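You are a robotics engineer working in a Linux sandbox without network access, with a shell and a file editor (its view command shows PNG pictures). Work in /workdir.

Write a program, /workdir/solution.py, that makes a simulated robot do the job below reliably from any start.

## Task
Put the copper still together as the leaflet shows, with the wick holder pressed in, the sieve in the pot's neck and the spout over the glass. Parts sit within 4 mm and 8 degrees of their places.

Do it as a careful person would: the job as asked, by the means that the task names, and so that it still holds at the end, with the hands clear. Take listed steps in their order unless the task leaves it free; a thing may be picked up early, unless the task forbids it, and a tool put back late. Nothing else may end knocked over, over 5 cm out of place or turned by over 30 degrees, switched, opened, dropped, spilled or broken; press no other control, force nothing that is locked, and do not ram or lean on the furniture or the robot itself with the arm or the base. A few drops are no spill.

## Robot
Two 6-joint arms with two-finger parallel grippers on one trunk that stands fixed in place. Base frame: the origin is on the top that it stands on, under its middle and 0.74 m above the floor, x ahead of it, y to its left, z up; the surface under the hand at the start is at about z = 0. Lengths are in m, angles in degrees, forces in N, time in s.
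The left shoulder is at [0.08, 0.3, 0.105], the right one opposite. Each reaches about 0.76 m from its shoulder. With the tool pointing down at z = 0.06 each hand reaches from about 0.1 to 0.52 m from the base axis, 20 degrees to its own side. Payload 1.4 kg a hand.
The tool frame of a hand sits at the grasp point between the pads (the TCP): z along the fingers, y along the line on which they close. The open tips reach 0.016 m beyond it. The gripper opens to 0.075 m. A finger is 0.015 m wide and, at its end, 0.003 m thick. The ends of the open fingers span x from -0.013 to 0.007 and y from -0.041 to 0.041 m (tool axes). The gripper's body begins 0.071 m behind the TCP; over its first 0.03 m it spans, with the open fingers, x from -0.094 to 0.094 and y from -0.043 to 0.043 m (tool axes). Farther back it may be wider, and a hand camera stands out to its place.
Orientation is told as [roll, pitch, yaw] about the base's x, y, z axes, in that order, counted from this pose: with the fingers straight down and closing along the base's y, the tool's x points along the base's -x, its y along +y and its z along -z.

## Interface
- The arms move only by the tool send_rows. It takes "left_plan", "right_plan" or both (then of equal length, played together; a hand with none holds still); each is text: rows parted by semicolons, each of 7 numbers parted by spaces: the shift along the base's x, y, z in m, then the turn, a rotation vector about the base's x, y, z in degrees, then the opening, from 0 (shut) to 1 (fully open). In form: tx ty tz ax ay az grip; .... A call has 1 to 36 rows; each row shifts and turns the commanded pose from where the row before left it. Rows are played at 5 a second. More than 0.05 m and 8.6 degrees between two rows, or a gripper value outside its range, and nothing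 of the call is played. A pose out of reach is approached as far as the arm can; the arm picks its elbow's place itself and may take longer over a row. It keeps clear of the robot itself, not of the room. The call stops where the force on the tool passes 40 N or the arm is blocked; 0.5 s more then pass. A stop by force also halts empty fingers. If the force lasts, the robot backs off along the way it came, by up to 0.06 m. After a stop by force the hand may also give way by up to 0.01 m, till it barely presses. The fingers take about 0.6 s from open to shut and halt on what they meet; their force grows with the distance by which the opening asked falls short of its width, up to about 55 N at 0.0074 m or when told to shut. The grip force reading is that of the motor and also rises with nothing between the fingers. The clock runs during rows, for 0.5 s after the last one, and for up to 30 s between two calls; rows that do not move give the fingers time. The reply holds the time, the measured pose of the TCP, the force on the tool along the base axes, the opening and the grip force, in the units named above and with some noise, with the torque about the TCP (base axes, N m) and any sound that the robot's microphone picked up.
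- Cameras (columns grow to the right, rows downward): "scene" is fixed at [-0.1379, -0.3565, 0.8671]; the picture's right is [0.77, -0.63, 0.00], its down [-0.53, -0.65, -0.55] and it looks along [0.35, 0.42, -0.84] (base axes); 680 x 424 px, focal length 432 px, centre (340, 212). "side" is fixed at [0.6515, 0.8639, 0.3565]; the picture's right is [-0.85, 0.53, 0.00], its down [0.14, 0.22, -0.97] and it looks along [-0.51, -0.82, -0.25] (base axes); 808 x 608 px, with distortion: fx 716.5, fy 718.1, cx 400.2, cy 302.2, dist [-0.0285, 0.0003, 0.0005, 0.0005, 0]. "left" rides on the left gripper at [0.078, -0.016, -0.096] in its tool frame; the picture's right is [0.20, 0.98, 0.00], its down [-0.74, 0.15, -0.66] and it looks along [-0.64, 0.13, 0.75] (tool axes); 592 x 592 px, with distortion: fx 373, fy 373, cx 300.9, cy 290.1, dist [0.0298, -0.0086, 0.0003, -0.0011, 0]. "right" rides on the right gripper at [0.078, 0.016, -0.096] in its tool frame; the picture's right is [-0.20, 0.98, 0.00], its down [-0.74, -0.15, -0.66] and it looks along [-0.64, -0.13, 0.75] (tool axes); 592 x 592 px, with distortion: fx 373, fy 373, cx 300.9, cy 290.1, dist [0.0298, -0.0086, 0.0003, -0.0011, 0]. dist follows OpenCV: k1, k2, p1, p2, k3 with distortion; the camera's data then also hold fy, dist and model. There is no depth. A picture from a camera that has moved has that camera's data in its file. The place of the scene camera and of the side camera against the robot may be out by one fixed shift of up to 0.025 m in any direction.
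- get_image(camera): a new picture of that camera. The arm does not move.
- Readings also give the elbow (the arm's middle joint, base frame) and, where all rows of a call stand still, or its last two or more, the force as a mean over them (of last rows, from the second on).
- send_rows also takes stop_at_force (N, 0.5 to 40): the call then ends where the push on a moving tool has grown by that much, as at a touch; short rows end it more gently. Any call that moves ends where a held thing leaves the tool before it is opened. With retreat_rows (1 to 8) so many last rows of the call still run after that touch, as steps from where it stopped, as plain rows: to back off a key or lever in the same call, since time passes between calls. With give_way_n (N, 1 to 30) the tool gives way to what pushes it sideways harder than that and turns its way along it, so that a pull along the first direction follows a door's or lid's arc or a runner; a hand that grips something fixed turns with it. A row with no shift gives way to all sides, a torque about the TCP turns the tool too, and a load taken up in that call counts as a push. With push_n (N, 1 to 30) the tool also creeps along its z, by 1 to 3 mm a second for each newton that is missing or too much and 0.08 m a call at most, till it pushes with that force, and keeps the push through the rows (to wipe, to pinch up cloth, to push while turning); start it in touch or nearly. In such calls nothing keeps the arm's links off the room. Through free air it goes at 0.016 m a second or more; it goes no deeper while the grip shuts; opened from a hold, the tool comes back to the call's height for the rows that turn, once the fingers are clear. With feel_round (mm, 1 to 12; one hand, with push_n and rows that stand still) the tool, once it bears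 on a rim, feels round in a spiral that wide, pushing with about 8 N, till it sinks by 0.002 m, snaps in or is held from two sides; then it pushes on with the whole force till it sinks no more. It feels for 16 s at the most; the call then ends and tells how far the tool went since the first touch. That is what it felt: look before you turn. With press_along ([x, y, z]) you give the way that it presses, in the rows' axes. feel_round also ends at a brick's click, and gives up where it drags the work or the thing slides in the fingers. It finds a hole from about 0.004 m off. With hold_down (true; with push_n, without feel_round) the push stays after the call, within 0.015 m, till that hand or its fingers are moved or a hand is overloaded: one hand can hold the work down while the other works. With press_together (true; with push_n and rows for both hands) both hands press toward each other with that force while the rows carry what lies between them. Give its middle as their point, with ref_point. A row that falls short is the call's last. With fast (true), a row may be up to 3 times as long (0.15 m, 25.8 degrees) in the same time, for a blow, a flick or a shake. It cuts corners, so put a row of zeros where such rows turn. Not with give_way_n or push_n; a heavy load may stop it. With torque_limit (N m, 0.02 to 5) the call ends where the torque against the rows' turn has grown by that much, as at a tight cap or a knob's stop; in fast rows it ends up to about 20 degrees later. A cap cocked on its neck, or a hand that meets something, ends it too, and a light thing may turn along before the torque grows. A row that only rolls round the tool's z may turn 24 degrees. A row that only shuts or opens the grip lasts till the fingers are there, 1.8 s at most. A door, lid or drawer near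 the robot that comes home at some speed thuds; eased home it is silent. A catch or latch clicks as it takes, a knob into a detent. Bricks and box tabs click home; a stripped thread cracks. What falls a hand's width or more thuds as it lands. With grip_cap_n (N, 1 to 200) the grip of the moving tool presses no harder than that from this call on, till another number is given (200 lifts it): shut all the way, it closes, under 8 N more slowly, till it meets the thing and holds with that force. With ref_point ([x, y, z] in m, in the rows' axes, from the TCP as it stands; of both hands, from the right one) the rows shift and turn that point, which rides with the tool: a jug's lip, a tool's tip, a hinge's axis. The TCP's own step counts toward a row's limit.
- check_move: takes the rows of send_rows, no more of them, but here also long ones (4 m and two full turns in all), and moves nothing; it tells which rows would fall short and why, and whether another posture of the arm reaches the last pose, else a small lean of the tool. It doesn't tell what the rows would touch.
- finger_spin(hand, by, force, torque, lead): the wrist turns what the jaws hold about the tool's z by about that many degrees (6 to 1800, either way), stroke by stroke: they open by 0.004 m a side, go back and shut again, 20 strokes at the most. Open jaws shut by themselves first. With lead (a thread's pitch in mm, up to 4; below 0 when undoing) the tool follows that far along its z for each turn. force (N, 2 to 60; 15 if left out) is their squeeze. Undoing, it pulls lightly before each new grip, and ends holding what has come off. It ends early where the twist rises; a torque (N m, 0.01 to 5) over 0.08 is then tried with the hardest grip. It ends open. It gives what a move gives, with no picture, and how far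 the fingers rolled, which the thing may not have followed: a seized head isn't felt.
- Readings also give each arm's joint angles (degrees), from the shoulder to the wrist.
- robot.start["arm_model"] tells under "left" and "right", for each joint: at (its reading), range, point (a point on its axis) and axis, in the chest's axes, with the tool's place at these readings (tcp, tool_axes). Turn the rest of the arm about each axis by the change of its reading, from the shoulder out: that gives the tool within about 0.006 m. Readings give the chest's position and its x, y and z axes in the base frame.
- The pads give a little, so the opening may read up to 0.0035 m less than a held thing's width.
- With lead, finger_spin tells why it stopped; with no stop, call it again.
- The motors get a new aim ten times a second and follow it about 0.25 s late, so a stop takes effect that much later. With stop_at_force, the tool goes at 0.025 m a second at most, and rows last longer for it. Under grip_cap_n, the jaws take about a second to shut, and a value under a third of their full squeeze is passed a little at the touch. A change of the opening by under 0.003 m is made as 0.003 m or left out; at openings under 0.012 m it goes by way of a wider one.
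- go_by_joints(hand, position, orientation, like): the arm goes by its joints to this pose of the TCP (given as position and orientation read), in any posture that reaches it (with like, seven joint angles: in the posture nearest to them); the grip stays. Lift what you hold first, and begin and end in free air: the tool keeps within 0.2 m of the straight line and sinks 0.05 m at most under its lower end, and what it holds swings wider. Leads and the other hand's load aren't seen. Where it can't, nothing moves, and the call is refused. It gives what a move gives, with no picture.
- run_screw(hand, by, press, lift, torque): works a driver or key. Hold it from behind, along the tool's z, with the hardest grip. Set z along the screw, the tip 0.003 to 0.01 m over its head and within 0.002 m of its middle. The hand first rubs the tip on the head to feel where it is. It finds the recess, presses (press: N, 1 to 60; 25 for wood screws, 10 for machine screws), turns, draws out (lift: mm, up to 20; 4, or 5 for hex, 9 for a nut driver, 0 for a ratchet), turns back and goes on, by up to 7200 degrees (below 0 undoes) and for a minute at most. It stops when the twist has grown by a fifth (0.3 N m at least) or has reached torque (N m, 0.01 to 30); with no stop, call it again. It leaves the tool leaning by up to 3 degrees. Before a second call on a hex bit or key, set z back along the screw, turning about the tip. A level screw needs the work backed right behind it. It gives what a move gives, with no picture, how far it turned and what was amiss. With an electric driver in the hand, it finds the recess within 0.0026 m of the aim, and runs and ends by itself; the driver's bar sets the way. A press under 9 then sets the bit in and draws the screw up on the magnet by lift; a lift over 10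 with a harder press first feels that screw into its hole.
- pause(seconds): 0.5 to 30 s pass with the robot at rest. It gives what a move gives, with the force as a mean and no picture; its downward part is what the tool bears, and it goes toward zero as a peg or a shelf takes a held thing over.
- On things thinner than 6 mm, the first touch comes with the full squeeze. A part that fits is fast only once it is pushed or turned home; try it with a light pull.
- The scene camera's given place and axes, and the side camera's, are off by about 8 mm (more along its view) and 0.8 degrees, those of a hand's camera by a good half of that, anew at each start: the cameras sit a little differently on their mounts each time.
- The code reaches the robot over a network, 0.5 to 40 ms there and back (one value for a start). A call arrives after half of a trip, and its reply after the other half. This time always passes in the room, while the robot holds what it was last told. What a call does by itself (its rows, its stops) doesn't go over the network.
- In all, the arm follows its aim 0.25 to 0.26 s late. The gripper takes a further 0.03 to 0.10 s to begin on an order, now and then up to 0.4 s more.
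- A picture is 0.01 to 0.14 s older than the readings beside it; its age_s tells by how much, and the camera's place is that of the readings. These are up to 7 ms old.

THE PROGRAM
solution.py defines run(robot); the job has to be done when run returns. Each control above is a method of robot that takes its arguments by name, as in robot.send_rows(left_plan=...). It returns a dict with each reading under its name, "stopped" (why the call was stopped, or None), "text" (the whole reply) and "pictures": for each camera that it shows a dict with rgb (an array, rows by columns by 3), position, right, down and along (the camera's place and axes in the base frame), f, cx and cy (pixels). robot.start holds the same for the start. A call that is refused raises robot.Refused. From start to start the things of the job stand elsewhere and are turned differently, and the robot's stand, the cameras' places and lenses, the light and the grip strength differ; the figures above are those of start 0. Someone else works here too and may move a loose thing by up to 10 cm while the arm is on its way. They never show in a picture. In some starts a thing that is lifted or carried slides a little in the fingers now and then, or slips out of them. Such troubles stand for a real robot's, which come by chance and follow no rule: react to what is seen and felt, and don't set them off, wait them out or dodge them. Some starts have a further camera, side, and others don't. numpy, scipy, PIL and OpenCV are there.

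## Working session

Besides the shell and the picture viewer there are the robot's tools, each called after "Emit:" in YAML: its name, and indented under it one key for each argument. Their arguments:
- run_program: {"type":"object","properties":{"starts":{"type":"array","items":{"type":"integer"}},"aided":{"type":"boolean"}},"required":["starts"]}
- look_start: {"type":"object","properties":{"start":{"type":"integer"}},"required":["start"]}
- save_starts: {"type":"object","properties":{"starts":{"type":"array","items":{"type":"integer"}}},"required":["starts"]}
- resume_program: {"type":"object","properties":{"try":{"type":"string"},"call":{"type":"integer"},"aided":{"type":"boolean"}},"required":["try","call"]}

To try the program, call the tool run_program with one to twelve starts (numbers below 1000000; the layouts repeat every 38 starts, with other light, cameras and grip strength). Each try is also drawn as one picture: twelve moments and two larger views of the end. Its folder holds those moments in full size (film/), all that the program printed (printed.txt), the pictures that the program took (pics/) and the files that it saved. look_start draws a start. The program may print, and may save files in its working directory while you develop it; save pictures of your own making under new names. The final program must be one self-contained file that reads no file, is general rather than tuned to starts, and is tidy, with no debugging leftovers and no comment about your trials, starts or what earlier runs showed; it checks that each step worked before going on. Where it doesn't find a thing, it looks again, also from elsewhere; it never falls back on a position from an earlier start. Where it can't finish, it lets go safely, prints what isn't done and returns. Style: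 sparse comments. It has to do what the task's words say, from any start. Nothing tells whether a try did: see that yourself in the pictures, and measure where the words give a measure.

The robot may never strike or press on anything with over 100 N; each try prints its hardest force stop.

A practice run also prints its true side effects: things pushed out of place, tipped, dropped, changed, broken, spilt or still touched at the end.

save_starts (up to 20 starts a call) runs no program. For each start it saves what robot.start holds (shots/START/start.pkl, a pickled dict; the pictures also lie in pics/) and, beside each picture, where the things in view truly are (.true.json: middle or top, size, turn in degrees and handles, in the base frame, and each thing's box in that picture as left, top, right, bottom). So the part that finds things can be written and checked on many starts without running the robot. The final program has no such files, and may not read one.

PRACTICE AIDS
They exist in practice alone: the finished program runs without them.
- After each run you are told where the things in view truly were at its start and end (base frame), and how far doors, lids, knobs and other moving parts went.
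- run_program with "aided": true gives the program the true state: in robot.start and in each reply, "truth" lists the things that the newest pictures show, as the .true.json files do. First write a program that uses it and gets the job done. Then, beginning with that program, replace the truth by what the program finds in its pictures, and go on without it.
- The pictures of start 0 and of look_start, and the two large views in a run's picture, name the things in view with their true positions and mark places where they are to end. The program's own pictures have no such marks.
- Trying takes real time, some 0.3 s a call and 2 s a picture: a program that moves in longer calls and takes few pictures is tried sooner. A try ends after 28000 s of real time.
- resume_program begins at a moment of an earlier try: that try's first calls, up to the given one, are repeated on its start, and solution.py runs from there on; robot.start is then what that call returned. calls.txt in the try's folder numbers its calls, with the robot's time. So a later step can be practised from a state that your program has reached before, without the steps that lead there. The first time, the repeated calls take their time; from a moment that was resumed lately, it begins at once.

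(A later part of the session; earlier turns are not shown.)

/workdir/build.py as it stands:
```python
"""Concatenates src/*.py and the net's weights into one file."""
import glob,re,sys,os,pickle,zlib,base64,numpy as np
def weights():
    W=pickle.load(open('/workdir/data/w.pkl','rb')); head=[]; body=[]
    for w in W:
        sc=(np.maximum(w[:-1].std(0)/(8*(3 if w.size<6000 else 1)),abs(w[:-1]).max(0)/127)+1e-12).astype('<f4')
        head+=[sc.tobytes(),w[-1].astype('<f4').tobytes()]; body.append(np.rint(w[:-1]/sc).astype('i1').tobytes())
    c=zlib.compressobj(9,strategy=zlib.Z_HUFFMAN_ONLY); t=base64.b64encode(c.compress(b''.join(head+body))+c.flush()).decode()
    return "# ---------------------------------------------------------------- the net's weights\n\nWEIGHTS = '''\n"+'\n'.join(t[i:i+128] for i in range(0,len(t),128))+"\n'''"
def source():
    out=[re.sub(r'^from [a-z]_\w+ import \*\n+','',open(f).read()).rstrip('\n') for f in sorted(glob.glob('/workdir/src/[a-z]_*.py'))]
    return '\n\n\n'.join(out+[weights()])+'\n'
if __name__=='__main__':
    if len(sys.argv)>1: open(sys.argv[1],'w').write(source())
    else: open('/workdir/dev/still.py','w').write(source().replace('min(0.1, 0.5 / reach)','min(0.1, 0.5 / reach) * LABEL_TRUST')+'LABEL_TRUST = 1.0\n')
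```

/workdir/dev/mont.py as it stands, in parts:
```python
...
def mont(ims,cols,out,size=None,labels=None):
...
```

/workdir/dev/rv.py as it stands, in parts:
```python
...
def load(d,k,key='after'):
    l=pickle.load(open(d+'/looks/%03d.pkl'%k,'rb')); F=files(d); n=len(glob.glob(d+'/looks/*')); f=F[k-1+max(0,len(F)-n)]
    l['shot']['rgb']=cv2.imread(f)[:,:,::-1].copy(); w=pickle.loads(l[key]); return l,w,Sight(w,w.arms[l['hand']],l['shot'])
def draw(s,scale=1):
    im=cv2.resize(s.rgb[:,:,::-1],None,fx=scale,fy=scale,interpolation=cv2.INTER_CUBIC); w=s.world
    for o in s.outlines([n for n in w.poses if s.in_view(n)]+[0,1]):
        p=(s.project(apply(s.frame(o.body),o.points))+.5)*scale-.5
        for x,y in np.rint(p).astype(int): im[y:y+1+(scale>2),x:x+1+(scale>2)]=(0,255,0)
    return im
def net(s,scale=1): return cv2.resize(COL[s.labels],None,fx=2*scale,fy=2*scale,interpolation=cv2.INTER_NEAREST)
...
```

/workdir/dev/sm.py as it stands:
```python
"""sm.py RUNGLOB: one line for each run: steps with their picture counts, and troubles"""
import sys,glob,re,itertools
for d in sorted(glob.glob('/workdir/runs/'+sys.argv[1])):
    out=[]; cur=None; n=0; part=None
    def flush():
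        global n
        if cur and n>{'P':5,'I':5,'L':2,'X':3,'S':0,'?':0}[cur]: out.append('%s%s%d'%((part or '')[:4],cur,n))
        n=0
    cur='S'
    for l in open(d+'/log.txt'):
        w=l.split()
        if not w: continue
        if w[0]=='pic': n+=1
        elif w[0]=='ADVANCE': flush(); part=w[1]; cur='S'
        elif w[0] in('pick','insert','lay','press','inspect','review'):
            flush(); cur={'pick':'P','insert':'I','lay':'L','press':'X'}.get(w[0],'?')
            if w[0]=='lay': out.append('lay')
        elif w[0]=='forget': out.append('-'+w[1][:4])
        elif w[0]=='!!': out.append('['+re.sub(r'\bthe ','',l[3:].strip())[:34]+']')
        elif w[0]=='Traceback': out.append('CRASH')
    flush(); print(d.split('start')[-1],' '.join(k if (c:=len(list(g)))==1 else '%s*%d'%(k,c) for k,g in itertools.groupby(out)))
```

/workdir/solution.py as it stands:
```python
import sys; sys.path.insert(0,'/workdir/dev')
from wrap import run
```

Emit:
run_program:
  starts: [240,242,244,248,249,250,251,252]
  aided: true

```text
start 240: the program ran to its end; ended at 775 s after 461 calls; force stops 0; side effects: none; picture: runs/040_start240/film.png
truly, at the start (base frame, m): spirit burner middle [0.197, -0.01, 0.015], turned -177.0 degrees; iron trivet middle [0.467, 0.034, 0.034], turned 169.0 degrees; copper pot middle [0.5, 0.312, 0.045], turned 146.0 degrees; herb sieve middle [0.225, 0.22, 0.019], turned 134.0 degrees; copper column middle [0.348, 0.31, 0.029], turned 78.0 degrees; copper onion dome middle [0.477, 0.162, 0.037], turned -30.0 degrees; small glass middle [0.148, -0.24, 0.02], turned -111.0 degrees; copper cooling pail middle [0.377, -0.443, 0.045], turned 74.0 degrees; copper coil middle [0.211, -0.467, 0.024], turned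 -95.0 degrees; swan neck pipe middle [0.47, -0.335, 0.077], turned -90.0 degrees; round thermometer middle [0.332, -0.222, 0.015], turned 88.0 degrees; wick holder middle [0.179, -0.307, 0.011], turned 140.0 degrees; leaflet middle [0.649, -0.05, 0.133], turned -90.0 degrees
truly, at the end (base frame, m): spirit burner middle [0.33, 0.025, 0.035], turned 49.0 degrees; iron trivet middle [0.329, 0.025, 0.054], turned 150.0 degrees; copper pot middle [0.329, 0.025, 0.125], turned 99.0 degrees; herb sieve middle [0.328, 0.025, 0.169], turned 58.0 degrees; copper column middle [0.329, 0.025, 0.187], turned -57.0 degrees; copper onion dome middle [0.329, 0.025, 0.24], turned -63.0 degrees; small glass middle [0.33, -0.171, 0.04], turned 143.0 degrees; copper cooling pail middle [0.329, -0.118, 0.115], turned -91.0 degrees; copper coil middle [0.33, -0.105, 0.135], turned 105.0 degrees; swan neck pipe middle [0.329, -0.04, 0.251], turned -89.0 degrees; round thermometer middle [0.328, 0.025, 0.316], turned 157.0 degrees; wick holder middle [0.33, 0.025, 0.055], turned -149.0 degrees
t 775 calls 461 pics 146 cpu 101 MB 262 todo []

start 242: the program ran to its end; ended at 621 s after 432 calls; force stops 0; side effects: none; picture: runs/040_start242/film.png
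truly, at the start (base frame, m): spirit burner middle [0.203, 0.114, 0.015], turned 50.0 degrees; iron trivet middle [0.475, 0.086, 0.034], turned 79.0 degrees; copper pot middle [0.481, 0.325, 0.045], turned -55.0 degrees; herb sieve middle [0.079, 0.168, 0.019], turned 131.0 degrees; copper column middle [0.49, -0.146, 0.029], turned -67.0 degrees; copper onion dome middle [0.22, 0.356, 0.037], turned 120.0 degrees; small glass middle [0.215, -0.15, 0.02], turned 65.0 degrees; copper cooling pail middle [0.133, -0.508, 0.045], turned -91.0 degrees; copper coil middle [0.142, -0.023, 0.024], turned -51.0 degrees; swan neck pipe middle [0.47, -0.335, 0.077], turned -90.0 degrees; round thermometer middle [0.538, -0.28, 0.016], turned 66.0 degrees; wick holder middle [0.378, -0.437, 0.011], turned -102.0 degrees; leaflet middle [0.651, -0.026, 0.133], turned -90.0 degrees
truly, at the end (base frame, m): spirit burner middle [0.33, 0.025, 0.035], turned 49.0 degrees; iron trivet middle [0.33, 0.025, 0.054], turned 30.0 degrees; copper pot middle [0.329, 0.025, 0.125], turned -123.0 degrees; herb sieve middle [0.328, 0.025, 0.169], turned 86.0 degrees; copper column middle [0.329, 0.025, 0.187], turned -50.0 degrees; copper onion dome middle [0.328, 0.026, 0.24], turned -2.0 degrees; small glass middle [0.331, -0.17, 0.04], turned 155.0 degrees; copper cooling pail middle [0.329, -0.119, 0.115], turned -90.0 degrees; copper coil middle [0.329, -0.105, 0.135], turned -153.0 degrees; swan neck pipe middle [0.329, -0.039, 0.251], turned -89.0 degrees; round thermometer middle [0.328, 0.026, 0.316], turned 70.0 degrees; wick holder middle [0.33, 0.025, 0.055], turned 160.0 degrees
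t 621 calls 432 pics 121 cpu 70 MB 193 todo []

start 244: the program ran to its end; ended at 867 s after 578 calls; force stops 0; side effects: none; picture: runs/040_start244/film.png
truly, at the start (base frame, m): spirit burner middle [0.474, 0.317, 0.015], turned -19.0 degrees; iron trivet middle [0.463, -0.004, 0.034], turned -126.0 degrees; copper pot middle [0.195, 0.291, 0.045], turned 175.0 degrees; herb sieve middle [0.519, 0.241, 0.019], turned 0.0 degrees; copper column middle [0.429, 0.156, 0.029], turned -174.0 degrees; copper onion dome middle [0.33, 0.189, 0.037], turned -114.0 degrees; small glass middle [0.142, -0.397, 0.02], turned 107.0 degrees; copper cooling pail middle [0.345, -0.426, 0.045], turned -63.0 degrees; copper coil middle [0.504, -0.294, 0.024], turned -129.0 degrees; swan neck pipe middle [0.47, -0.435, 0.077], turned -90.0 degrees; round thermometer middle [0.153, -0.236, 0.016], turned -172.0 degrees; wick holder middle [0.201, -0.193, 0.011], turned -75.0 degrees
truly, at the end (base frame, m): spirit burner middle [0.33, -0.074, 0.035], turned -79.0 degrees; iron trivet middle [0.33, -0.075, 0.054], turned -90.0 degrees; copper pot middle [0.329, -0.076, 0.125], turned 116.0 degrees; herb sieve middle [0.329, -0.075, 0.169], turned -41.0 degrees; copper column middle [0.329, -0.076, 0.187], turned -159.0 degrees; copper onion dome middle [0.329, -0.076, 0.24], turned -113.0 degrees; small glass middle [0.33, -0.271, 0.04], turned 108.0 degrees; copper cooling pail middle [0.33, -0.218, 0.115], turned -90.0 degrees; copper coil middle [0.329, -0.205, 0.135], turned -158.0 degrees; swan neck pipe middle [0.329, -0.14, 0.251], turned -90.0 degrees; round thermometer middle [0.329, -0.075, 0.316], turned -31.0 degrees; wick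 holder middle [0.33, -0.074, 0.055], turned -165.0 degrees; leaflet middle [0.649, -0.15, 0.133], turned -90.0 degrees
t 867 calls 578 pics 173 cpu 116 MB 274 todo []

start 248: the program ran to its end; ended at 735 s after 450 calls; force stops 0; side effects: none; picture: runs/040_start248/film.png
truly, at the start (base frame, m): spirit burner middle [0.19, 0.015, 0.015], turned -37.0 degrees; iron trivet middle [0.275, 0.434, 0.034], turned -170.0 degrees; copper pot middle [0.443, 0.285, 0.045], turned -35.0 degrees; herb sieve middle [0.475, 0.132, 0.019], turned -172.0 degrees; copper column middle [0.489, 0.444, 0.029], turned 37.0 degrees; copper onion dome middle [0.401, 0.43, 0.037], turned -90.0 degrees; small glass middle [0.21, 0.106, 0.02], turned -104.0 degrees; copper cooling pail middle [0.4, -0.312, 0.045], turned 94.0 degrees; copper coil middle [0.334, -0.298, 0.024], turned -9.0 degrees; swan neck pipe middle [0.47, -0.185, 0.077], turned -90.0 degrees; round thermometer middle [0.556, -0.156, 0.016], turned 126.0 degrees; wick holder middle [0.316, -0.338, 0.011], turned -44.0 degrees; leaflet middle [0.633, 0.105, 0.133], turned -93.0 degrees
truly, at the end (base frame, m): spirit burner middle [0.33, 0.175, 0.035], turned 70.0 degrees; iron trivet middle [0.329, 0.175, 0.054], turned 150.0 degrees; copper pot middle [0.33, 0.176, 0.125], turned -69.0 degrees; herb sieve middle [0.329, 0.176, 0.169], turned -130.0 degrees; copper column middle [0.329, 0.176, 0.187], turned -25.0 degrees; copper onion dome middle [0.329, 0.176, 0.24], turned -152.0 degrees; small glass middle [0.331, -0.02, 0.04], turned -73.0 degrees; copper cooling pail middle [0.331, 0.031, 0.115], turned -87.0 degrees; copper coil middle [0.33, 0.045, 0.135], turned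 -96.0 degrees; swan neck pipe middle [0.33, 0.111, 0.251], turned -89.0 degrees; round thermometer middle [0.329, 0.177, 0.316], turned 14.0 degrees; wick holder middle [0.33, 0.175, 0.055], turned 124.0 degrees
t 734 calls 450 pics 141 cpu 113 MB 258 todo []

start 249: the program ran to its end; ended at 741 s after 482 calls; force stops 0; side effects: none; picture: runs/040_start249/film.png
truly, at the start (base frame, m): spirit burner middle [0.302, 0.368, 0.015], turned -149.0 degrees; iron trivet middle [0.143, 0.562, 0.034], turned -89.0 degrees; copper pot middle [0.485, 0.478, 0.045], turned 97.0 degrees; herb sieve middle [0.461, 0.257, 0.019], turned 43.0 degrees; copper column middle [0.296, 0.467, 0.029], turned -82.0 degrees; copper onion dome middle [0.44, 0.373, 0.037], turned -177.0 degrees; small glass middle [0.077, -0.13, 0.02], turned 119.0 degrees; copper cooling pail middle [0.448, 0.124, 0.045], turned -52.0 degrees; copper coil middle [0.437, -0.308, 0.024], turned 106.0 degrees; swan neck pipe middle [0.47, -0.135, 0.077], turned -90.0 degrees; round thermometer middle [0.319, -0.094, 0.016], turned -153.0 degrees; wick holder middle [0.497, -0.03, 0.011], turned -90.0 degrees; leaflet middle [0.626, 0.161, 0.133], turned -88.0 degrees
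truly, at the end (base frame, m): spirit burner middle [0.33, 0.224, 0.035], turned -1.0 degrees; iron trivet middle [0.33, 0.225, 0.054], turned 151.0 degrees; copper pot middle [0.33, 0.224, 0.125], turned 53.0 degrees; herb sieve middle [0.329, 0.225, 0.169], turned 89.0 degrees; copper column middle [0.33, 0.224, 0.187], turned -52.0 degrees; copper onion dome middle [0.331, 0.224, 0.24], turned 149.0 degrees; small glass middle [0.331, 0.029, 0.04], turned 59.0 degrees; copper cooling pail middle [0.33, 0.082, 0.115], turned -90.0 degrees; copper coil middle [0.33, 0.095, 0.135], turned 148.0 degrees; swan neck pipe middle [0.33, 0.159, 0.251], turned -90.0 degrees; round thermometer middle [0.33, 0.224, 0.316], turned -168.0 degrees
t 741 calls 482 pics 137 cpu 127 MB 242 todo []

start 250: the program ran to its end; ended at 694 s after 480 calls; force stops 0; side effects: none; picture: runs/040_start250/film.png
truly, at the start (base frame, m): spirit burner middle [0.381, 0.727, 0.015], turned -7.0 degrees; iron trivet middle [0.324, 0.54, 0.034], turned -91.0 degrees; copper pot middle [0.482, 0.546, 0.045], turned 180.0 degrees; herb sieve middle [0.1, 0.594, 0.019], turned 166.0 degrees; copper column middle [0.468, 0.117, 0.029], turned -29.0 degrees; copper onion dome middle [0.337, 0.646, 0.037], turned 166.0 degrees; small glass middle [0.479, 0.286, 0.02], turned -69.0 degrees; copper cooling pail middle [0.374, 0.007, 0.045], turned 2.0 degrees; copper coil middle [0.21, 0.052, 0.024], turned -84.0 degrees; swan neck pipe middle [0.47, -0.035, 0.077], turned -90.0 degrees; round thermometer middle [0.558, -0.069, 0.016], turned 85.0 degrees; wick holder middle [0.43, 0.231, 0.011], turned 99.0 degrees; leaflet middle [0.649, 0.25, 0.133], turned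 -90.0 degrees; oak stave middle [0.375, -0.693, 0.048], turned -180.0 degrees; oak stave middle [0.285, -0.693, 0.048], turned -180.0 degrees
truly, at the end (base frame, m): spirit burner middle [0.331, 0.325, 0.035], turned -35.0 degrees; iron trivet middle [0.33, 0.325, 0.054], turned -90.0 degrees; copper pot middle [0.33, 0.324, 0.125], turned 158.0 degrees; herb sieve middle [0.329, 0.324, 0.169], turned 88.0 degrees; copper column middle [0.329, 0.324, 0.187], turned 79.0 degrees; copper onion dome middle [0.329, 0.325, 0.24], turned 146.0 degrees; small glass middle [0.33, 0.13, 0.04], turned -56.0 degrees; copper cooling pail middle [0.33, 0.182, 0.115], turned -89.0 degrees; copper coil middle [0.33, 0.195, 0.135], turned 46.0 degrees; swan neck pipe middle [0.329, 0.26, 0.251], turned -89.0 degrees; round thermometer middle [0.328, 0.325, 0.316], turned 101.0 degrees; wick holder middle [0.331, 0.325, 0.055], turned 105.0 degrees
t 694 calls 480 pics 151 cpu 87 MB 226 todo []

start 251: the program ran to its end; ended at 713 s after 465 calls; force stops 0; side effects: none; picture: runs/040_start251/film.png
truly, at the start (base frame, m): spirit burner middle [0.472, 0.042, 0.015], turned -144.0 degrees; iron trivet middle [0.189, 0.417, 0.034], turned -90.0 degrees; copper pot middle [0.472, 0.381, 0.045], turned -64.0 degrees; herb sieve middle [0.462, 0.141, 0.019], turned -68.0 degrees; copper column middle [0.227, 0.214, 0.029], turned -50.0 degrees; copper onion dome middle [0.347, 0.426, 0.037], turned -109.0 degrees; small glass middle [0.354, -0.323, 0.02], turned 126.0 degrees; copper cooling pail middle [0.183, -0.355, 0.045], turned -70.0 degrees; copper coil middle [0.467, -0.075, 0.024], turned 93.0 degrees; swan neck pipe middle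 [0.47, -0.235, 0.077], turned -90.0 degrees; round thermometer middle [0.514, -0.221, 0.016], turned -41.0 degrees; wick holder middle [0.412, 0.079, 0.011], turned -74.0 degrees; leaflet middle [0.649, 0.05, 0.133], turned -90.0 degrees
truly, at the end (base frame, m): spirit burner middle [0.33, 0.124, 0.035], turned -116.0 degrees; iron trivet middle [0.329, 0.125, 0.054], turned -90.0 degrees; copper pot middle [0.33, 0.125, 0.125], turned -104.0 degrees; herb sieve middle [0.33, 0.126, 0.169], turned -39.0 degrees; copper column middle [0.33, 0.125, 0.187], turned -5.0 degrees; copper onion dome middle [0.33, 0.125, 0.24], turned 146.0 degrees; small glass middle [0.33, -0.07, 0.04], turned -124.0 degrees; copper cooling pail middle [0.33, -0.018, 0.115], turned -90.0 degrees; copper coil middle [0.33, -0.004, 0.135], turned 152.0 degrees; swan neck pipe middle [0.33, 0.061, 0.251], turned -90.0 degrees; round thermometer middle [0.33, 0.126, 0.316], turned -152.0 degrees; wick holder middle [0.33, 0.124, 0.055], turned 28.0 degrees
t 713 calls 465 pics 136 cpu 102 MB 207 todo []

start 252: the program ran to its end; ended at 627 s after 437 calls; force stops 0; side effects: none; picture: runs/040_start252/film.png
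truly, at the start (base frame, m): spirit burner middle [0.135, -0.053, 0.015], turned -105.0 degrees; iron trivet middle [0.136, 0.053, 0.034], turned 96.0 degrees; copper pot middle [0.61, 0.167, 0.045], turned 164.0 degrees; herb sieve middle [0.399, 0.183, 0.019], turned -38.0 degrees; copper column middle [0.192, -0.199, 0.029], turned -27.0 degrees; copper onion dome middle [0.232, 0.274, 0.037], turned 12.0 degrees; small glass middle [0.392, -0.553, 0.02], turned -92.0 degrees; copper cooling pail middle [0.172, -0.423, 0.045], turned 171.0 degrees; copper coil middle [0.442, -0.254, 0.024], turned 174.0 degrees; swan neck pipe middle [0.47, -0.435, 0.077], turned -90.0 degrees; round thermometer middle [0.311, -0.51, 0.01], turned 130.0 degrees; wick holder middle [0.495, -0.265, 0.011], turned 47.0 degrees
truly, at the end (base frame, m): spirit burner middle [0.331, -0.075, 0.035], turned 61.0 degrees; iron trivet middle [0.33, -0.075, 0.054], turned 30.0 degrees; copper pot middle [0.33, -0.075, 0.125], turned 114.0 degrees; herb sieve middle [0.33, -0.076, 0.169], turned -67.0 degrees; copper column middle [0.33, -0.075, 0.187], turned 49.0 degrees; copper onion dome middle [0.331, -0.076, 0.24], turned -19.0 degrees; small glass middle [0.33, -0.27, 0.04], turned -46.0 degrees; copper cooling pail middle [0.328, -0.218, 0.115], turned -95.0 degrees; copper coil middle [0.33, -0.205, 0.135], turned 163.0 degrees; swan neck pipe middle [0.33, -0.14, 0.251], turned -90.0 degrees; round thermometer middle [0.33, -0.075, 0.316], turned 169.0 degrees; wick holder middle [0.331, -0.075, 0.055], turned 143.0 degrees
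t 627 calls 437 pics 128 cpu 74 MB 197 todo []
```

```bash
cd /workdir; python3 build.py solution.py; cd dev; (nohup python3 klabel.py '040*' > ../tmp/kl.log 2>&1 &); python3 sm.py '040*'; python3 kicks.py '040*' 12; grep -h -B3 "REACH\|STOP" ../runs/040*/log.txt | cut -c1-330 | head -60
```

```text
240 S34 pipe?4 lay ther?1*3 [still is put together] ther?1
242 S11 coilI9 coil?1 pipe?4 ther?1*3 [still is put together] ther?1
244 S10 -siev [sieve has slipped out of hand] sievS1 [glass lies elsewhere]*2 pailS2 -coil [coil has slipped out of hand] coilS1 lay coilI6 pipe?8 -dome domeS5 [dome lies elsewhere] lay glas?1 coil?1*2 pipe?4 ther?1*3 [still is put together] ther?1
248 S11 lay*2 pipe?4 [thermometer is not held well] therP6 lay ther?1*3 [still is put together] ther?1
249 S13 lay coil?1 -pipe [pipe has slipped out of hand] pipeS1 pipeP6 pipe?4 ther?1*3 [still is put together] ther?1
250 S22 lay [pail lies elsewhere] pailS2 lay pipe?4 [thermometer is not held well] therP6 ther?1*3 [still is put together] ther?1
251 S11 [wick lies elsewhere] lay pailS2 lay pipe?4 lay ther?1*3 [still is put together] ther?1
252 S12 lay [wick is not held well] wickP6 pipe?4 ther?1*3 [still is put together] ther?1
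8 {'insert burner': 8, 'insert wick': 8, 'insert trivet': 8, 'insert pot': 8, 'insert sieve': 9, 'insert column': 8, 'insert dome': 8, 'insert glass': 8, 'insert pail': 8, 'insert coil': 9, 'insert pipe': 10, 'insert thermometer': 9}
ADVANCE sieve call 172 t 242 cpu 25
  plan sieve left w 13 gap 27 d 0 seat lean None 37 0.0s
  insert sieve 
   STOP stopped in row 14 (left hand): the held thing left the tool; the commanded pose is now the measured one
--
ADVANCE coil call 330 t 458 cpu 53
  plan coil right w 20 gap 34 d 0 seat lean None 60 0.0s
  insert coil 
   STOP stopped in row 5 (right hand): the held thing left the tool; the commanded pose is now the measured one
--
ADVANCE pipe call 379 t 566 cpu 106
  plan pipe right w 11 gap 25 d 0 seat lean None 61 0.0s
  insert pipe 
   STOP stopped in row 6 (right hand): the held thing left the tool; the commanded pose is now the measured one
```

```bash
cd /workdir; awk '/ADVANCE pipe/{f=1} f' runs/040_start244/log.txt | head -62 | cut -c1-200; for s in 248 250 252; do grep -B9 "not held well" runs/040_start$s/log.txt | cut -c1-170; done
```

```text
ADVANCE pipe call 396 t 562 cpu 70
  plan pipe right w 10 gap 24 d 2 seat lean 65 65 0.2s
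  pick pipe 
  pic 116 c399 r 0.3s pipe:0.85/7641 dome:0.00/0 | dome[-5.9 -1.2  0.1]/0.0(0.0) pipe[-7.2 -1.2 -0.2]/0.1(0.0)
  pic 117 c401 r 0.4s triv:0.34/301 pail:0.38/669 pipe:0.85/9129 dome:0.00/0 | dome[-5.9 -1.2  0.1]/0.0(0.0) pipe[-7.2 -1.2 -0.2]/0.1(0.0)
  pic 118 c404 r 0.4s triv:0.50/141 pipe:0.83/14621 dome:0.00/0 | dome[-5.9 -1.2  0.1]/0.0(0.0) pipe[-7.2 -1.3 -0.2]/0.1(0.0)
  pic 119 c410 r 0.5s pipe:0.79/15280 dome:0.00/0 | dome[-5.9 -1.2  0.1]/0.0(0.0) pipe[-7.5 -2.4  1. ]/1.5(1.0)
ADVANCE pipe call 410 t 584 cpu 72
  plan pipe right w 12 gap 26 d 0 seat lean None 65 0.0s
  insert pipe 
  pic 120 c412 r 0.5s pipe:0.69/15083 dome:0.90/15166 | dome[-6.  -1.1  0. ]/0.0(0.0) pipe[-10.   -0.7  -0.3]/0.3(3.0)
  pic 121 c415 r 0.4s pipe:0.74/16891 dome:0.92/15793 | dome[-6.1 -1.1  0. ]/0.0(0.0) pipe[-10.   -1.4  -0.5]/0.2(4.0)
  inspect pipe
  pic 122 c417 l 0.5s triv:0.02/173 colu:0.09/715 pail:0.49/5829 pipe:0.76/6664 dome:0.66/8651 coil:0.47/3288 | dome[-6.1 -1.1 -0. ]/0.0(0.0) pipe[-9.  -0.3 -0.9]/0.9(4.0)
  pic 123 c423 r 0.5s pipe:0.76/15616 dome:0.88/15684 | dome[-6.1 -1.1 -0. ]/0.0(0.0) pipe[-7.9  0.2 -0.7]/1.8(4.0)
  pic 124 c424 l 0.5s triv:0.01/171 colu:0.08/508 pail:0.49/5963 pipe:0.76/6271 dome:0.61/8158 coil:0.43/2970 | dome[-6.1 -1.  -0.1]/0.0(0.0) pipe[-7.7  0.2 -0.7]/2.6(4.0)
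  pic 125 c426 r 0.4s pipe:0.77/14958 dome:0.91/15412 | dome[-6.1 -1.  -0.1]/0.0(0.0) pipe[-7.1 -0.6 -1. ]/0.2(2.0)
  pic 126 c427 l 0.5s triv:0.02/172 colu:0.08/554 pail:0.50/5602 pipe:0.77/6826 dome:0.69/8071 coil:0.48/3225 | dome[-6.2 -1.  -0.1]/0.1(0.0) pipe[-7.1 -0.4 -1. ]/0.4(2.0)
  pic 127 c434 r 0.5s pipe:0.76/15210 dome:0.90/14310 | dome[-6.1 -1.  -0.1]/0.0(0.0) pipe[-8.2 -0.8 -0.6]/0.2(1.0)
  pic 128 c435 l 0.5s triv:0.01/116 colu:0.05/578 pail:0.47/5824 pipe:0.74/5876 dome:0.54/7007 coil:0.44/3228 | dome[-6.1 -0.9 -0.1]/0.0(0.0) pipe[-7.9 -0.5 -0.6]/0.3(1.0)
  release right 
  pic 129 c440 r 0.5s pipe:0.74/8879 dome:0.86/9773 | dome[-6.1 -0.9 -0.1]/0.0(0.0) pipe[-5.8  0.4 -0.8]/0.1(0.0)
ADVANCE pipe call 440 t 622 cpu 77
ADVANCE thermometer call 440 t 622 cpu 77
  plan thermometer right w 32 gap 46 d 12 seat lean 41 41 0.2s
  pick thermometer 
  pic 130 c443 r 0.3s boar:0.32/1026 ther:0.77/4622 | pipe[-6.7 -0.5 -0.8]/0.1(0.0) ther[-7.1 -0.2 -0.7]/0.0(0.0)
  pic 131 c446 r 0.3s ther:0.75/6892 | pipe[-6.7 -0.5 -0.8]/0.1(0.0) ther[-7.1 -0.2 -0.7]/0.0(0.0)
  pic 132 c451 r 0.3s ther:0.66/6926 | pipe[-6.7 -0.5 -0.8]/0.1(0.0) ther[-7.2  0.9  0.2]/0.5(1.0)
ADVANCE thermometer call 451 t 642 cpu 78
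  plan thermometer right w 30 gap 44 d 0 seat lean None 41 0.1s
  insert thermometer 
  pic 133 c454 r 0.4s ther:0.83/6988 pipe:0.56/2593 dome:0.04/4553 pot:0.45/3929 | pipe[-6.6 -0.5 -0.8]/0.1(0.0) ther[-6.1 -1.1 -2.2]/0.8(2.0)
  pic 134 c457 r 0.5s ther:0.84/7087 pipe:0.65/2668 dome:0.05/4911 pot:0.36/4180 | pipe[-6.6 -0.6 -0.8]/0.1(0.0) ther[-5.9 -0.4 -1.9]/0.8(2.0)
  pic 135 c462 r 0.5s ther:0.83/7038 pipe:0.61/3240 dome:0.04/5182 pot:0.45/4737 | pipe[-6.6 -0.6 -0.8]/0.1(0.0) ther[-5.7 -0.1 -0.7]/0.2(2.0)
  release right 
  forget dome
  pic 136 c466 r 0.5s colu:0.02/229 pail:0.06/1047 ther:0.82/4685 pipe:0.55/5288 dome:0.12/5134 coil:0.16/451 | pipe[-6.5 -0.5 -0.8]/0.1(0.0) ther[-5.5 -0.3 -2. ]/0.4(0.0)
ADVANCE dome call 466 t 669 cpu 81
  pic 137 c468 l 0.2s  | colu[-6.  -0.2 -0.2]/0.3(0.0)
  pic 138 c470 l 0.6s colu:0.02/50 glas:0.02/121 coil:0.24/166 | colu[-6.  -0.2 -0.2]/0.3(0.0)
  pic 139 c472 l 0.6s wick:0.49/146 colu:0.46/1126 | colu[-6.  -0.2 -0.2]/0.3(0.0)
  pic 140 c474 r 0.2s  | colu[-6.  -0.2 -0.2]/0.3(0.0)
  pic 141 c476 l 0.7s colu:0.80/4906 pail:0.10/578 dome:0.71/6145 | colu[-6.  -0.2 -0.2]/0.3(0.0) dome[-15.1  -6.  -16.5]/107.3(0.0)
  plan dome right w 59 gap 73 d 2 seat lean 42 68 0.1s
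  pick dome 
  pic 142 c479 r 0.9s colu:0.23/1150 pail:0.43/8598 coil:0.42/8437 dome:0.60/14637 | colu[-6.  -0.2 -0.2]/0.3(0.0) dome[-16.7   3.3 -15.7]/105.8(0.0)
!! the dome lies elsewhere
ADVANCE dome call 479 t 701 cpu 86
  plan thermometer right w 30 gap 44 d 8 lay lean 51 4 8.0s
  pick thermometer 
  pic 143 c481 r 0.3s colu:0.00/0 dome:0.36/1282 | colu[-6.  -0.2 -0.2]/0.3(0.0) dome[-16.7   3.3 -15.7]/105.9(0.0)
  pic 144 c483 r 0.4s colu:0.00/0 dome:0.57/6552 | colu[-6.  -0.2 -0.2]/0.3(0.0) dome[-16.8   3.1 -15.2]/106.2(0.0)
  pic 145 c490 r 0.5s colu:0.00/0 dome:0.56/7371 | colu[-6.  -0.2 -0.2]/0.3(0.0) dome[-16.9   3.1 -15.1]/106.0(0.0)
  pic 146 c495 r 0.6s colu:0.00/0 dome:0.05/228 | colu[-6.  -0.2 -0.2]/0.3(0.0) dome[-16.9   3.1 -15.1]/106.0(0.0)
ADVANCE dome call 495 t 731 cpu 96
  plan thermometer right w 30 gap 44 d 0 lay lean None 5 7.1s
  lay thermometer 
  pic 147 c498 r 0.2s  | colu[-6.  -0.2 -0.2]/0.3(0.0) dome[-16.9   3.1 -15.1]/106.0(0.0)
  release right 
  pic 148 c503 r 0.4s  | colu[-6.  -0.2 -0.2]/0.3(0.0) dome[-16.8   3.1 -15.1]/106.0(0.0)
ADVANCE dome call 503 t 754 cpu 103
  plan thermometer right w 30 gap 44 d 8 lay lean 37 20 5.3s
  pick thermometer 
  pic 118 c375 r 0.3s pipe:0.00/0 ther:0.77/2067 | pipe[-5.9  2.5 -0.8]/0.1(0.0) ther[-5.3  2.1 -0.8]/0.0(0.0)
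  pic 119 c377 r 0.4s pipe:0.00/0 ther:0.76/3332 | pipe[-5.9  2.5 -0.8]/0.1(0.0) ther[-5.3  2.2 -0.8]/0.0(0.0)
  pic 120 c380 r 0.3s ther:0.58/4065 | pipe[-5.9  2.5 -0.8]/0.1(0.0) ther[-5.3  2.2 -0.8]/0.0(0.0)
  pic 121 c386 r 0.3s ther:0.36/4088 | pipe[-5.9  2.5 -0.8]/0.1(0.0) ther[-5.4  2.   0.6]/1.1(2.0)
  pic 122 c387 r 0.3s ther:0.38/4479 | pipe[-5.9  2.5 -0.8]/0.1(0.0) ther[-5.4  1.8 -0.6]/1.1(2.0)
  release right 
  pic 123 c391 r 0.5s ther:0.68/3164 | pipe[-5.9  2.5 -0.8]/0.1(0.0) ther[-5.3  1.  -0. ]/0.8(0.0)
!! the thermometer is not held well
  plan thermometer left w 30 gap 44 d 8 seat lean 53 52 0.2s
  pick thermometer 
  pic 133 c418 l 0.3s ther:0.76/1733 | pipe[-5.3 -1.8 -0.7]/0.1(0.0) ther[-10.7  -5.   -0.8]/0.0(0.0)
  pic 134 c420 l 0.4s ther:0.69/2485 | pipe[-5.3 -1.8 -0.7]/0.1(0.0) ther[-10.8  -4.9  -0.8]/0.0(0.0)
  pic 135 c424 l 0.4s ther:0.30/3452 | pipe[-5.3 -1.8 -0.7]/0.1(0.0) ther[-10.8  -4.9  -0.8]/0.0(0.0)
  pic 136 c433 l 0.3s ther:0.14/3371 | pipe[-5.3 -1.8 -0.7]/0.1(0.0) ther[-10.5  -4.9   0.4]/1.0(1.0)
  pic 137 c434 l 0.3s ther:0.22/3189 | pipe[-5.3 -1.8 -0.7]/0.1(0.0) ther[-10.4  -4.9   0.4]/1.0(1.0)
  release left 
  pic 138 c438 l 0.4s ther:0.67/2595 | pipe[-5.3 -1.8 -0.7]/0.1(0.0) ther[-10.5  -6.8   1.7]/0.0(0.0)
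!! the thermometer is not held well
  plan wick right w 22 gap 36 d 11 seat lean 44 45 0.3s
  pick wick 
  pic 27 c73 r 1.0s burn:0.41/1285 wick:0.71/1274 | burn[6.1 2.1 0.1]/0.0(0.0) wick[ 7.   1.7 -0.1]/89.2(90.0)
  pic 28 c75 r 0.6s burn:0.00/0 triv:0.44/2028 wick:0.76/1835 | burn[6.1 2.1 0.1]/0.0(0.0) wick[ 7.   1.8 -0.2]/89.4(90.0)
  pic 29 c78 r 0.5s burn:0.00/0 triv:0.28/1267 wick:0.53/2091 | burn[6.1 2.1 0.1]/0.0(0.0) wick[ 7.   1.8 -0.2]/89.8(90.0)
  pic 30 c83 r 0.4s burn:0.00/0 colu:0.50/98499 triv:0.07/253 wick:0.06/555 | burn[6.1 2.1 0.1]/0.0(0.0) wick[ 6.7  1.1 -0.6]/89.8(90.0)
  pic 31 c84 r 0.4s burn:0.00/0 colu:0.50/95312 triv:0.15/365 wick:0.28/934 | burn[6.1 2.1 0.1]/0.0(0.0) wick[ 6.6  1.1 -0.5]/89.8(90.0)
  release right 
  pic 32 c88 r 0.5s burn:0.00/0 triv:0.48/1876 wick:0.82/2182 | burn[6.  2.1 0.1]/0.0(0.0) wick[ 5.8  0.2 -0. ]/89.8(90.0)
!! the wick is not held well
```

```bash
cd /workdir/dev; python3 - <<'E'
import rv,glob,mont
from truth import *
ims=[];tags=[]
for r,k in(('244',134),('244',141),('248',121),('250',135),('250',136),('252',30)):
    l,w,s=rv.load('/workdir/runs/040_start'+r,k)
    ims+=[rv.draw(s)[::-1,::-1].copy(),rv.net(s)[::-1,::-1].copy()]; tags+=['%s %d'%(r,k),'']
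mont.mont(ims,4,'/workdir/tmp/a.jpg',(444,336),tags)
E
awk '/ADVANCE dome call 503/{f=1} f' ../runs/040_start244/log.txt | grep -v "  pic" | head -24 | cut -c1-120
```

```text
ADVANCE dome call 503 t 754 cpu 103
  plan pipe right w 10 gap 24 d 12 lay lean 85 19 1.1s
ADVANCE dome call 515 t 770 cpu 107
ADVANCE glass call 515 t 770 cpu 107
  inspect glass 
  inspect glass 
ADVANCE pail call 517 t 776 cpu 108
ADVANCE coil call 517 t 776 cpu 108
  inspect coil 
  inspect coil 
ADVANCE pipe call 521 t 781 cpu 109
  plan pipe right w 10 gap 24 d 0 seat lean None 84 0.0s
  insert pipe 
  inspect pipe
  release right 
ADVANCE pipe call 540 t 806 cpu 112
ADVANCE thermometer call 540 t 806 cpu 112
  plan thermometer right w 30 gap 44 d 8 seat lean 5 52 0.2s
ADVANCE thermometer call 553 t 824 cpu 113
  plan thermometer right w 30 gap 44 d 0 seat lean None 53 0.1s
  insert thermometer 
  release right 
ADVANCE thermometer call 568 t 847 cpu 114
  review
```

View /workdir/tmp/a.jpg

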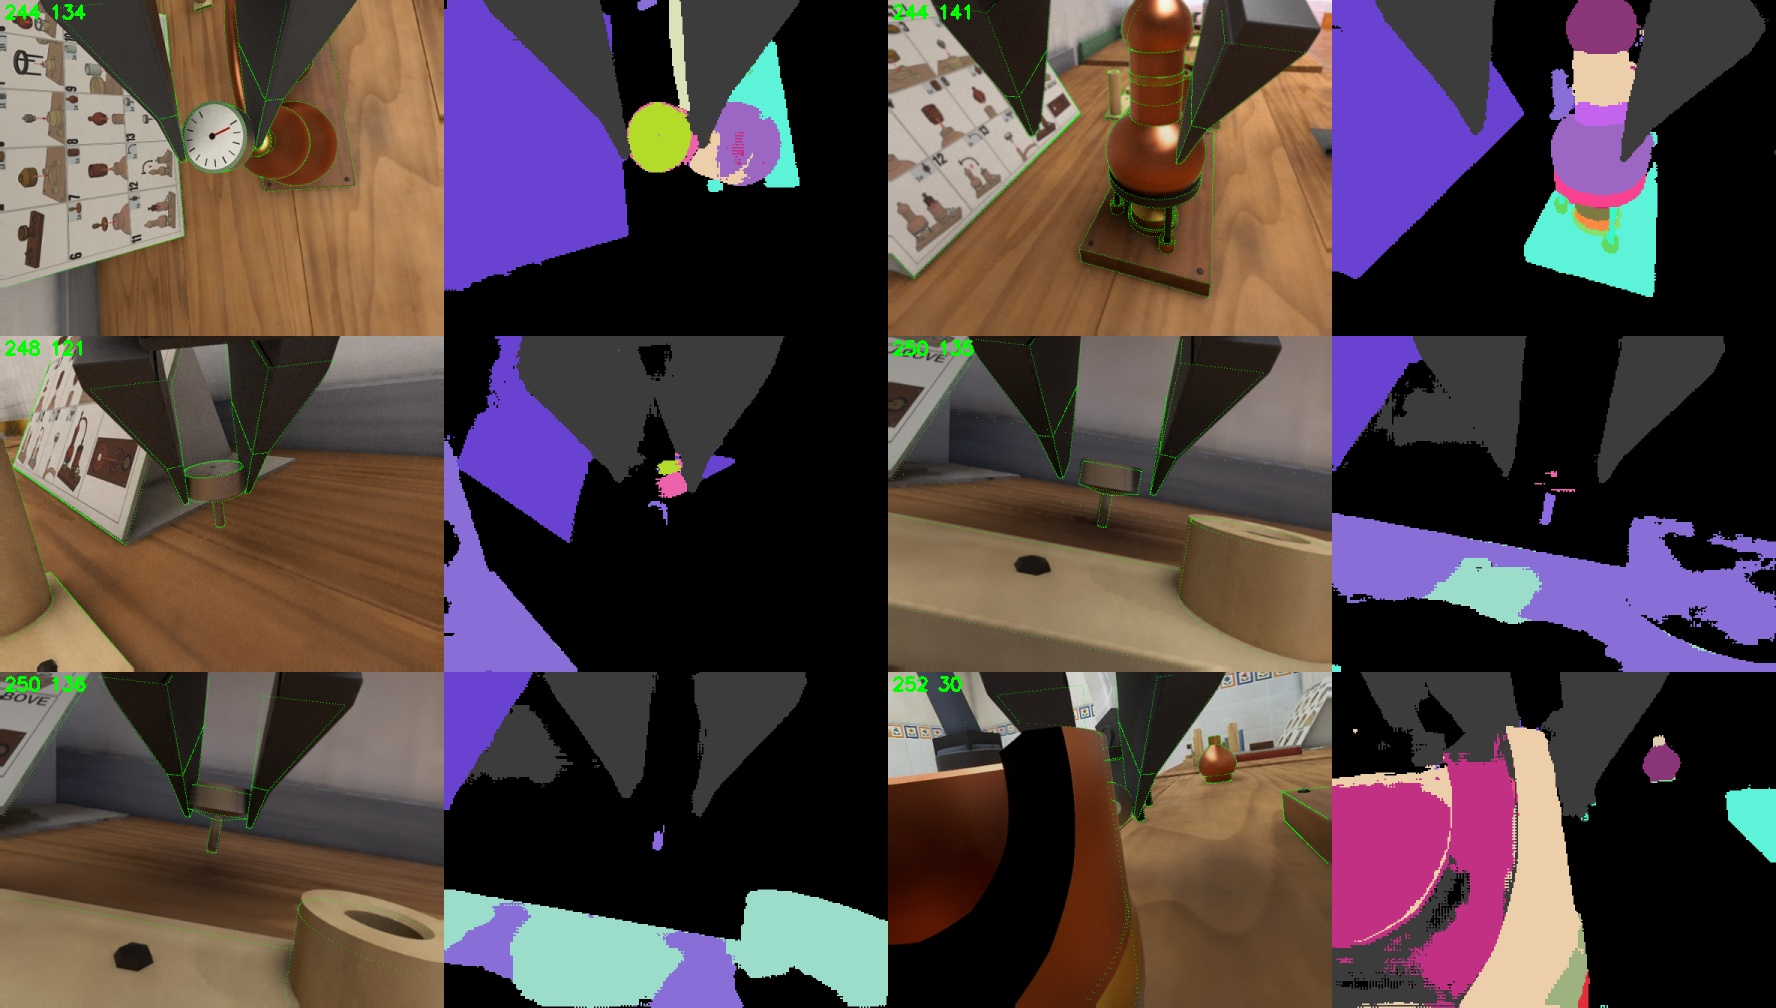

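```bash
cd /workdir; wc -l src/*.py; tail -3 tmp/h0.log; tail -5 tmp/kl.log; ls data/new | head; ps aux | grep python | head -20
```

```text
   157 src/a_kin.py
   218 src/b_geom.py
    94 src/c_models.py
   400 src/d_world.py
   139 src/e_motion.py
    68 src/f_net.py
   545 src/g_sight.py
   389 src/h_plan.py
   473 src/i_job.py
  2483 total
528604 0.5875
532609 0.5819
536625 0.5863
agent    15667  0.0  0.0   4320  2688 ?        S    23:13   0:00 grep python
```

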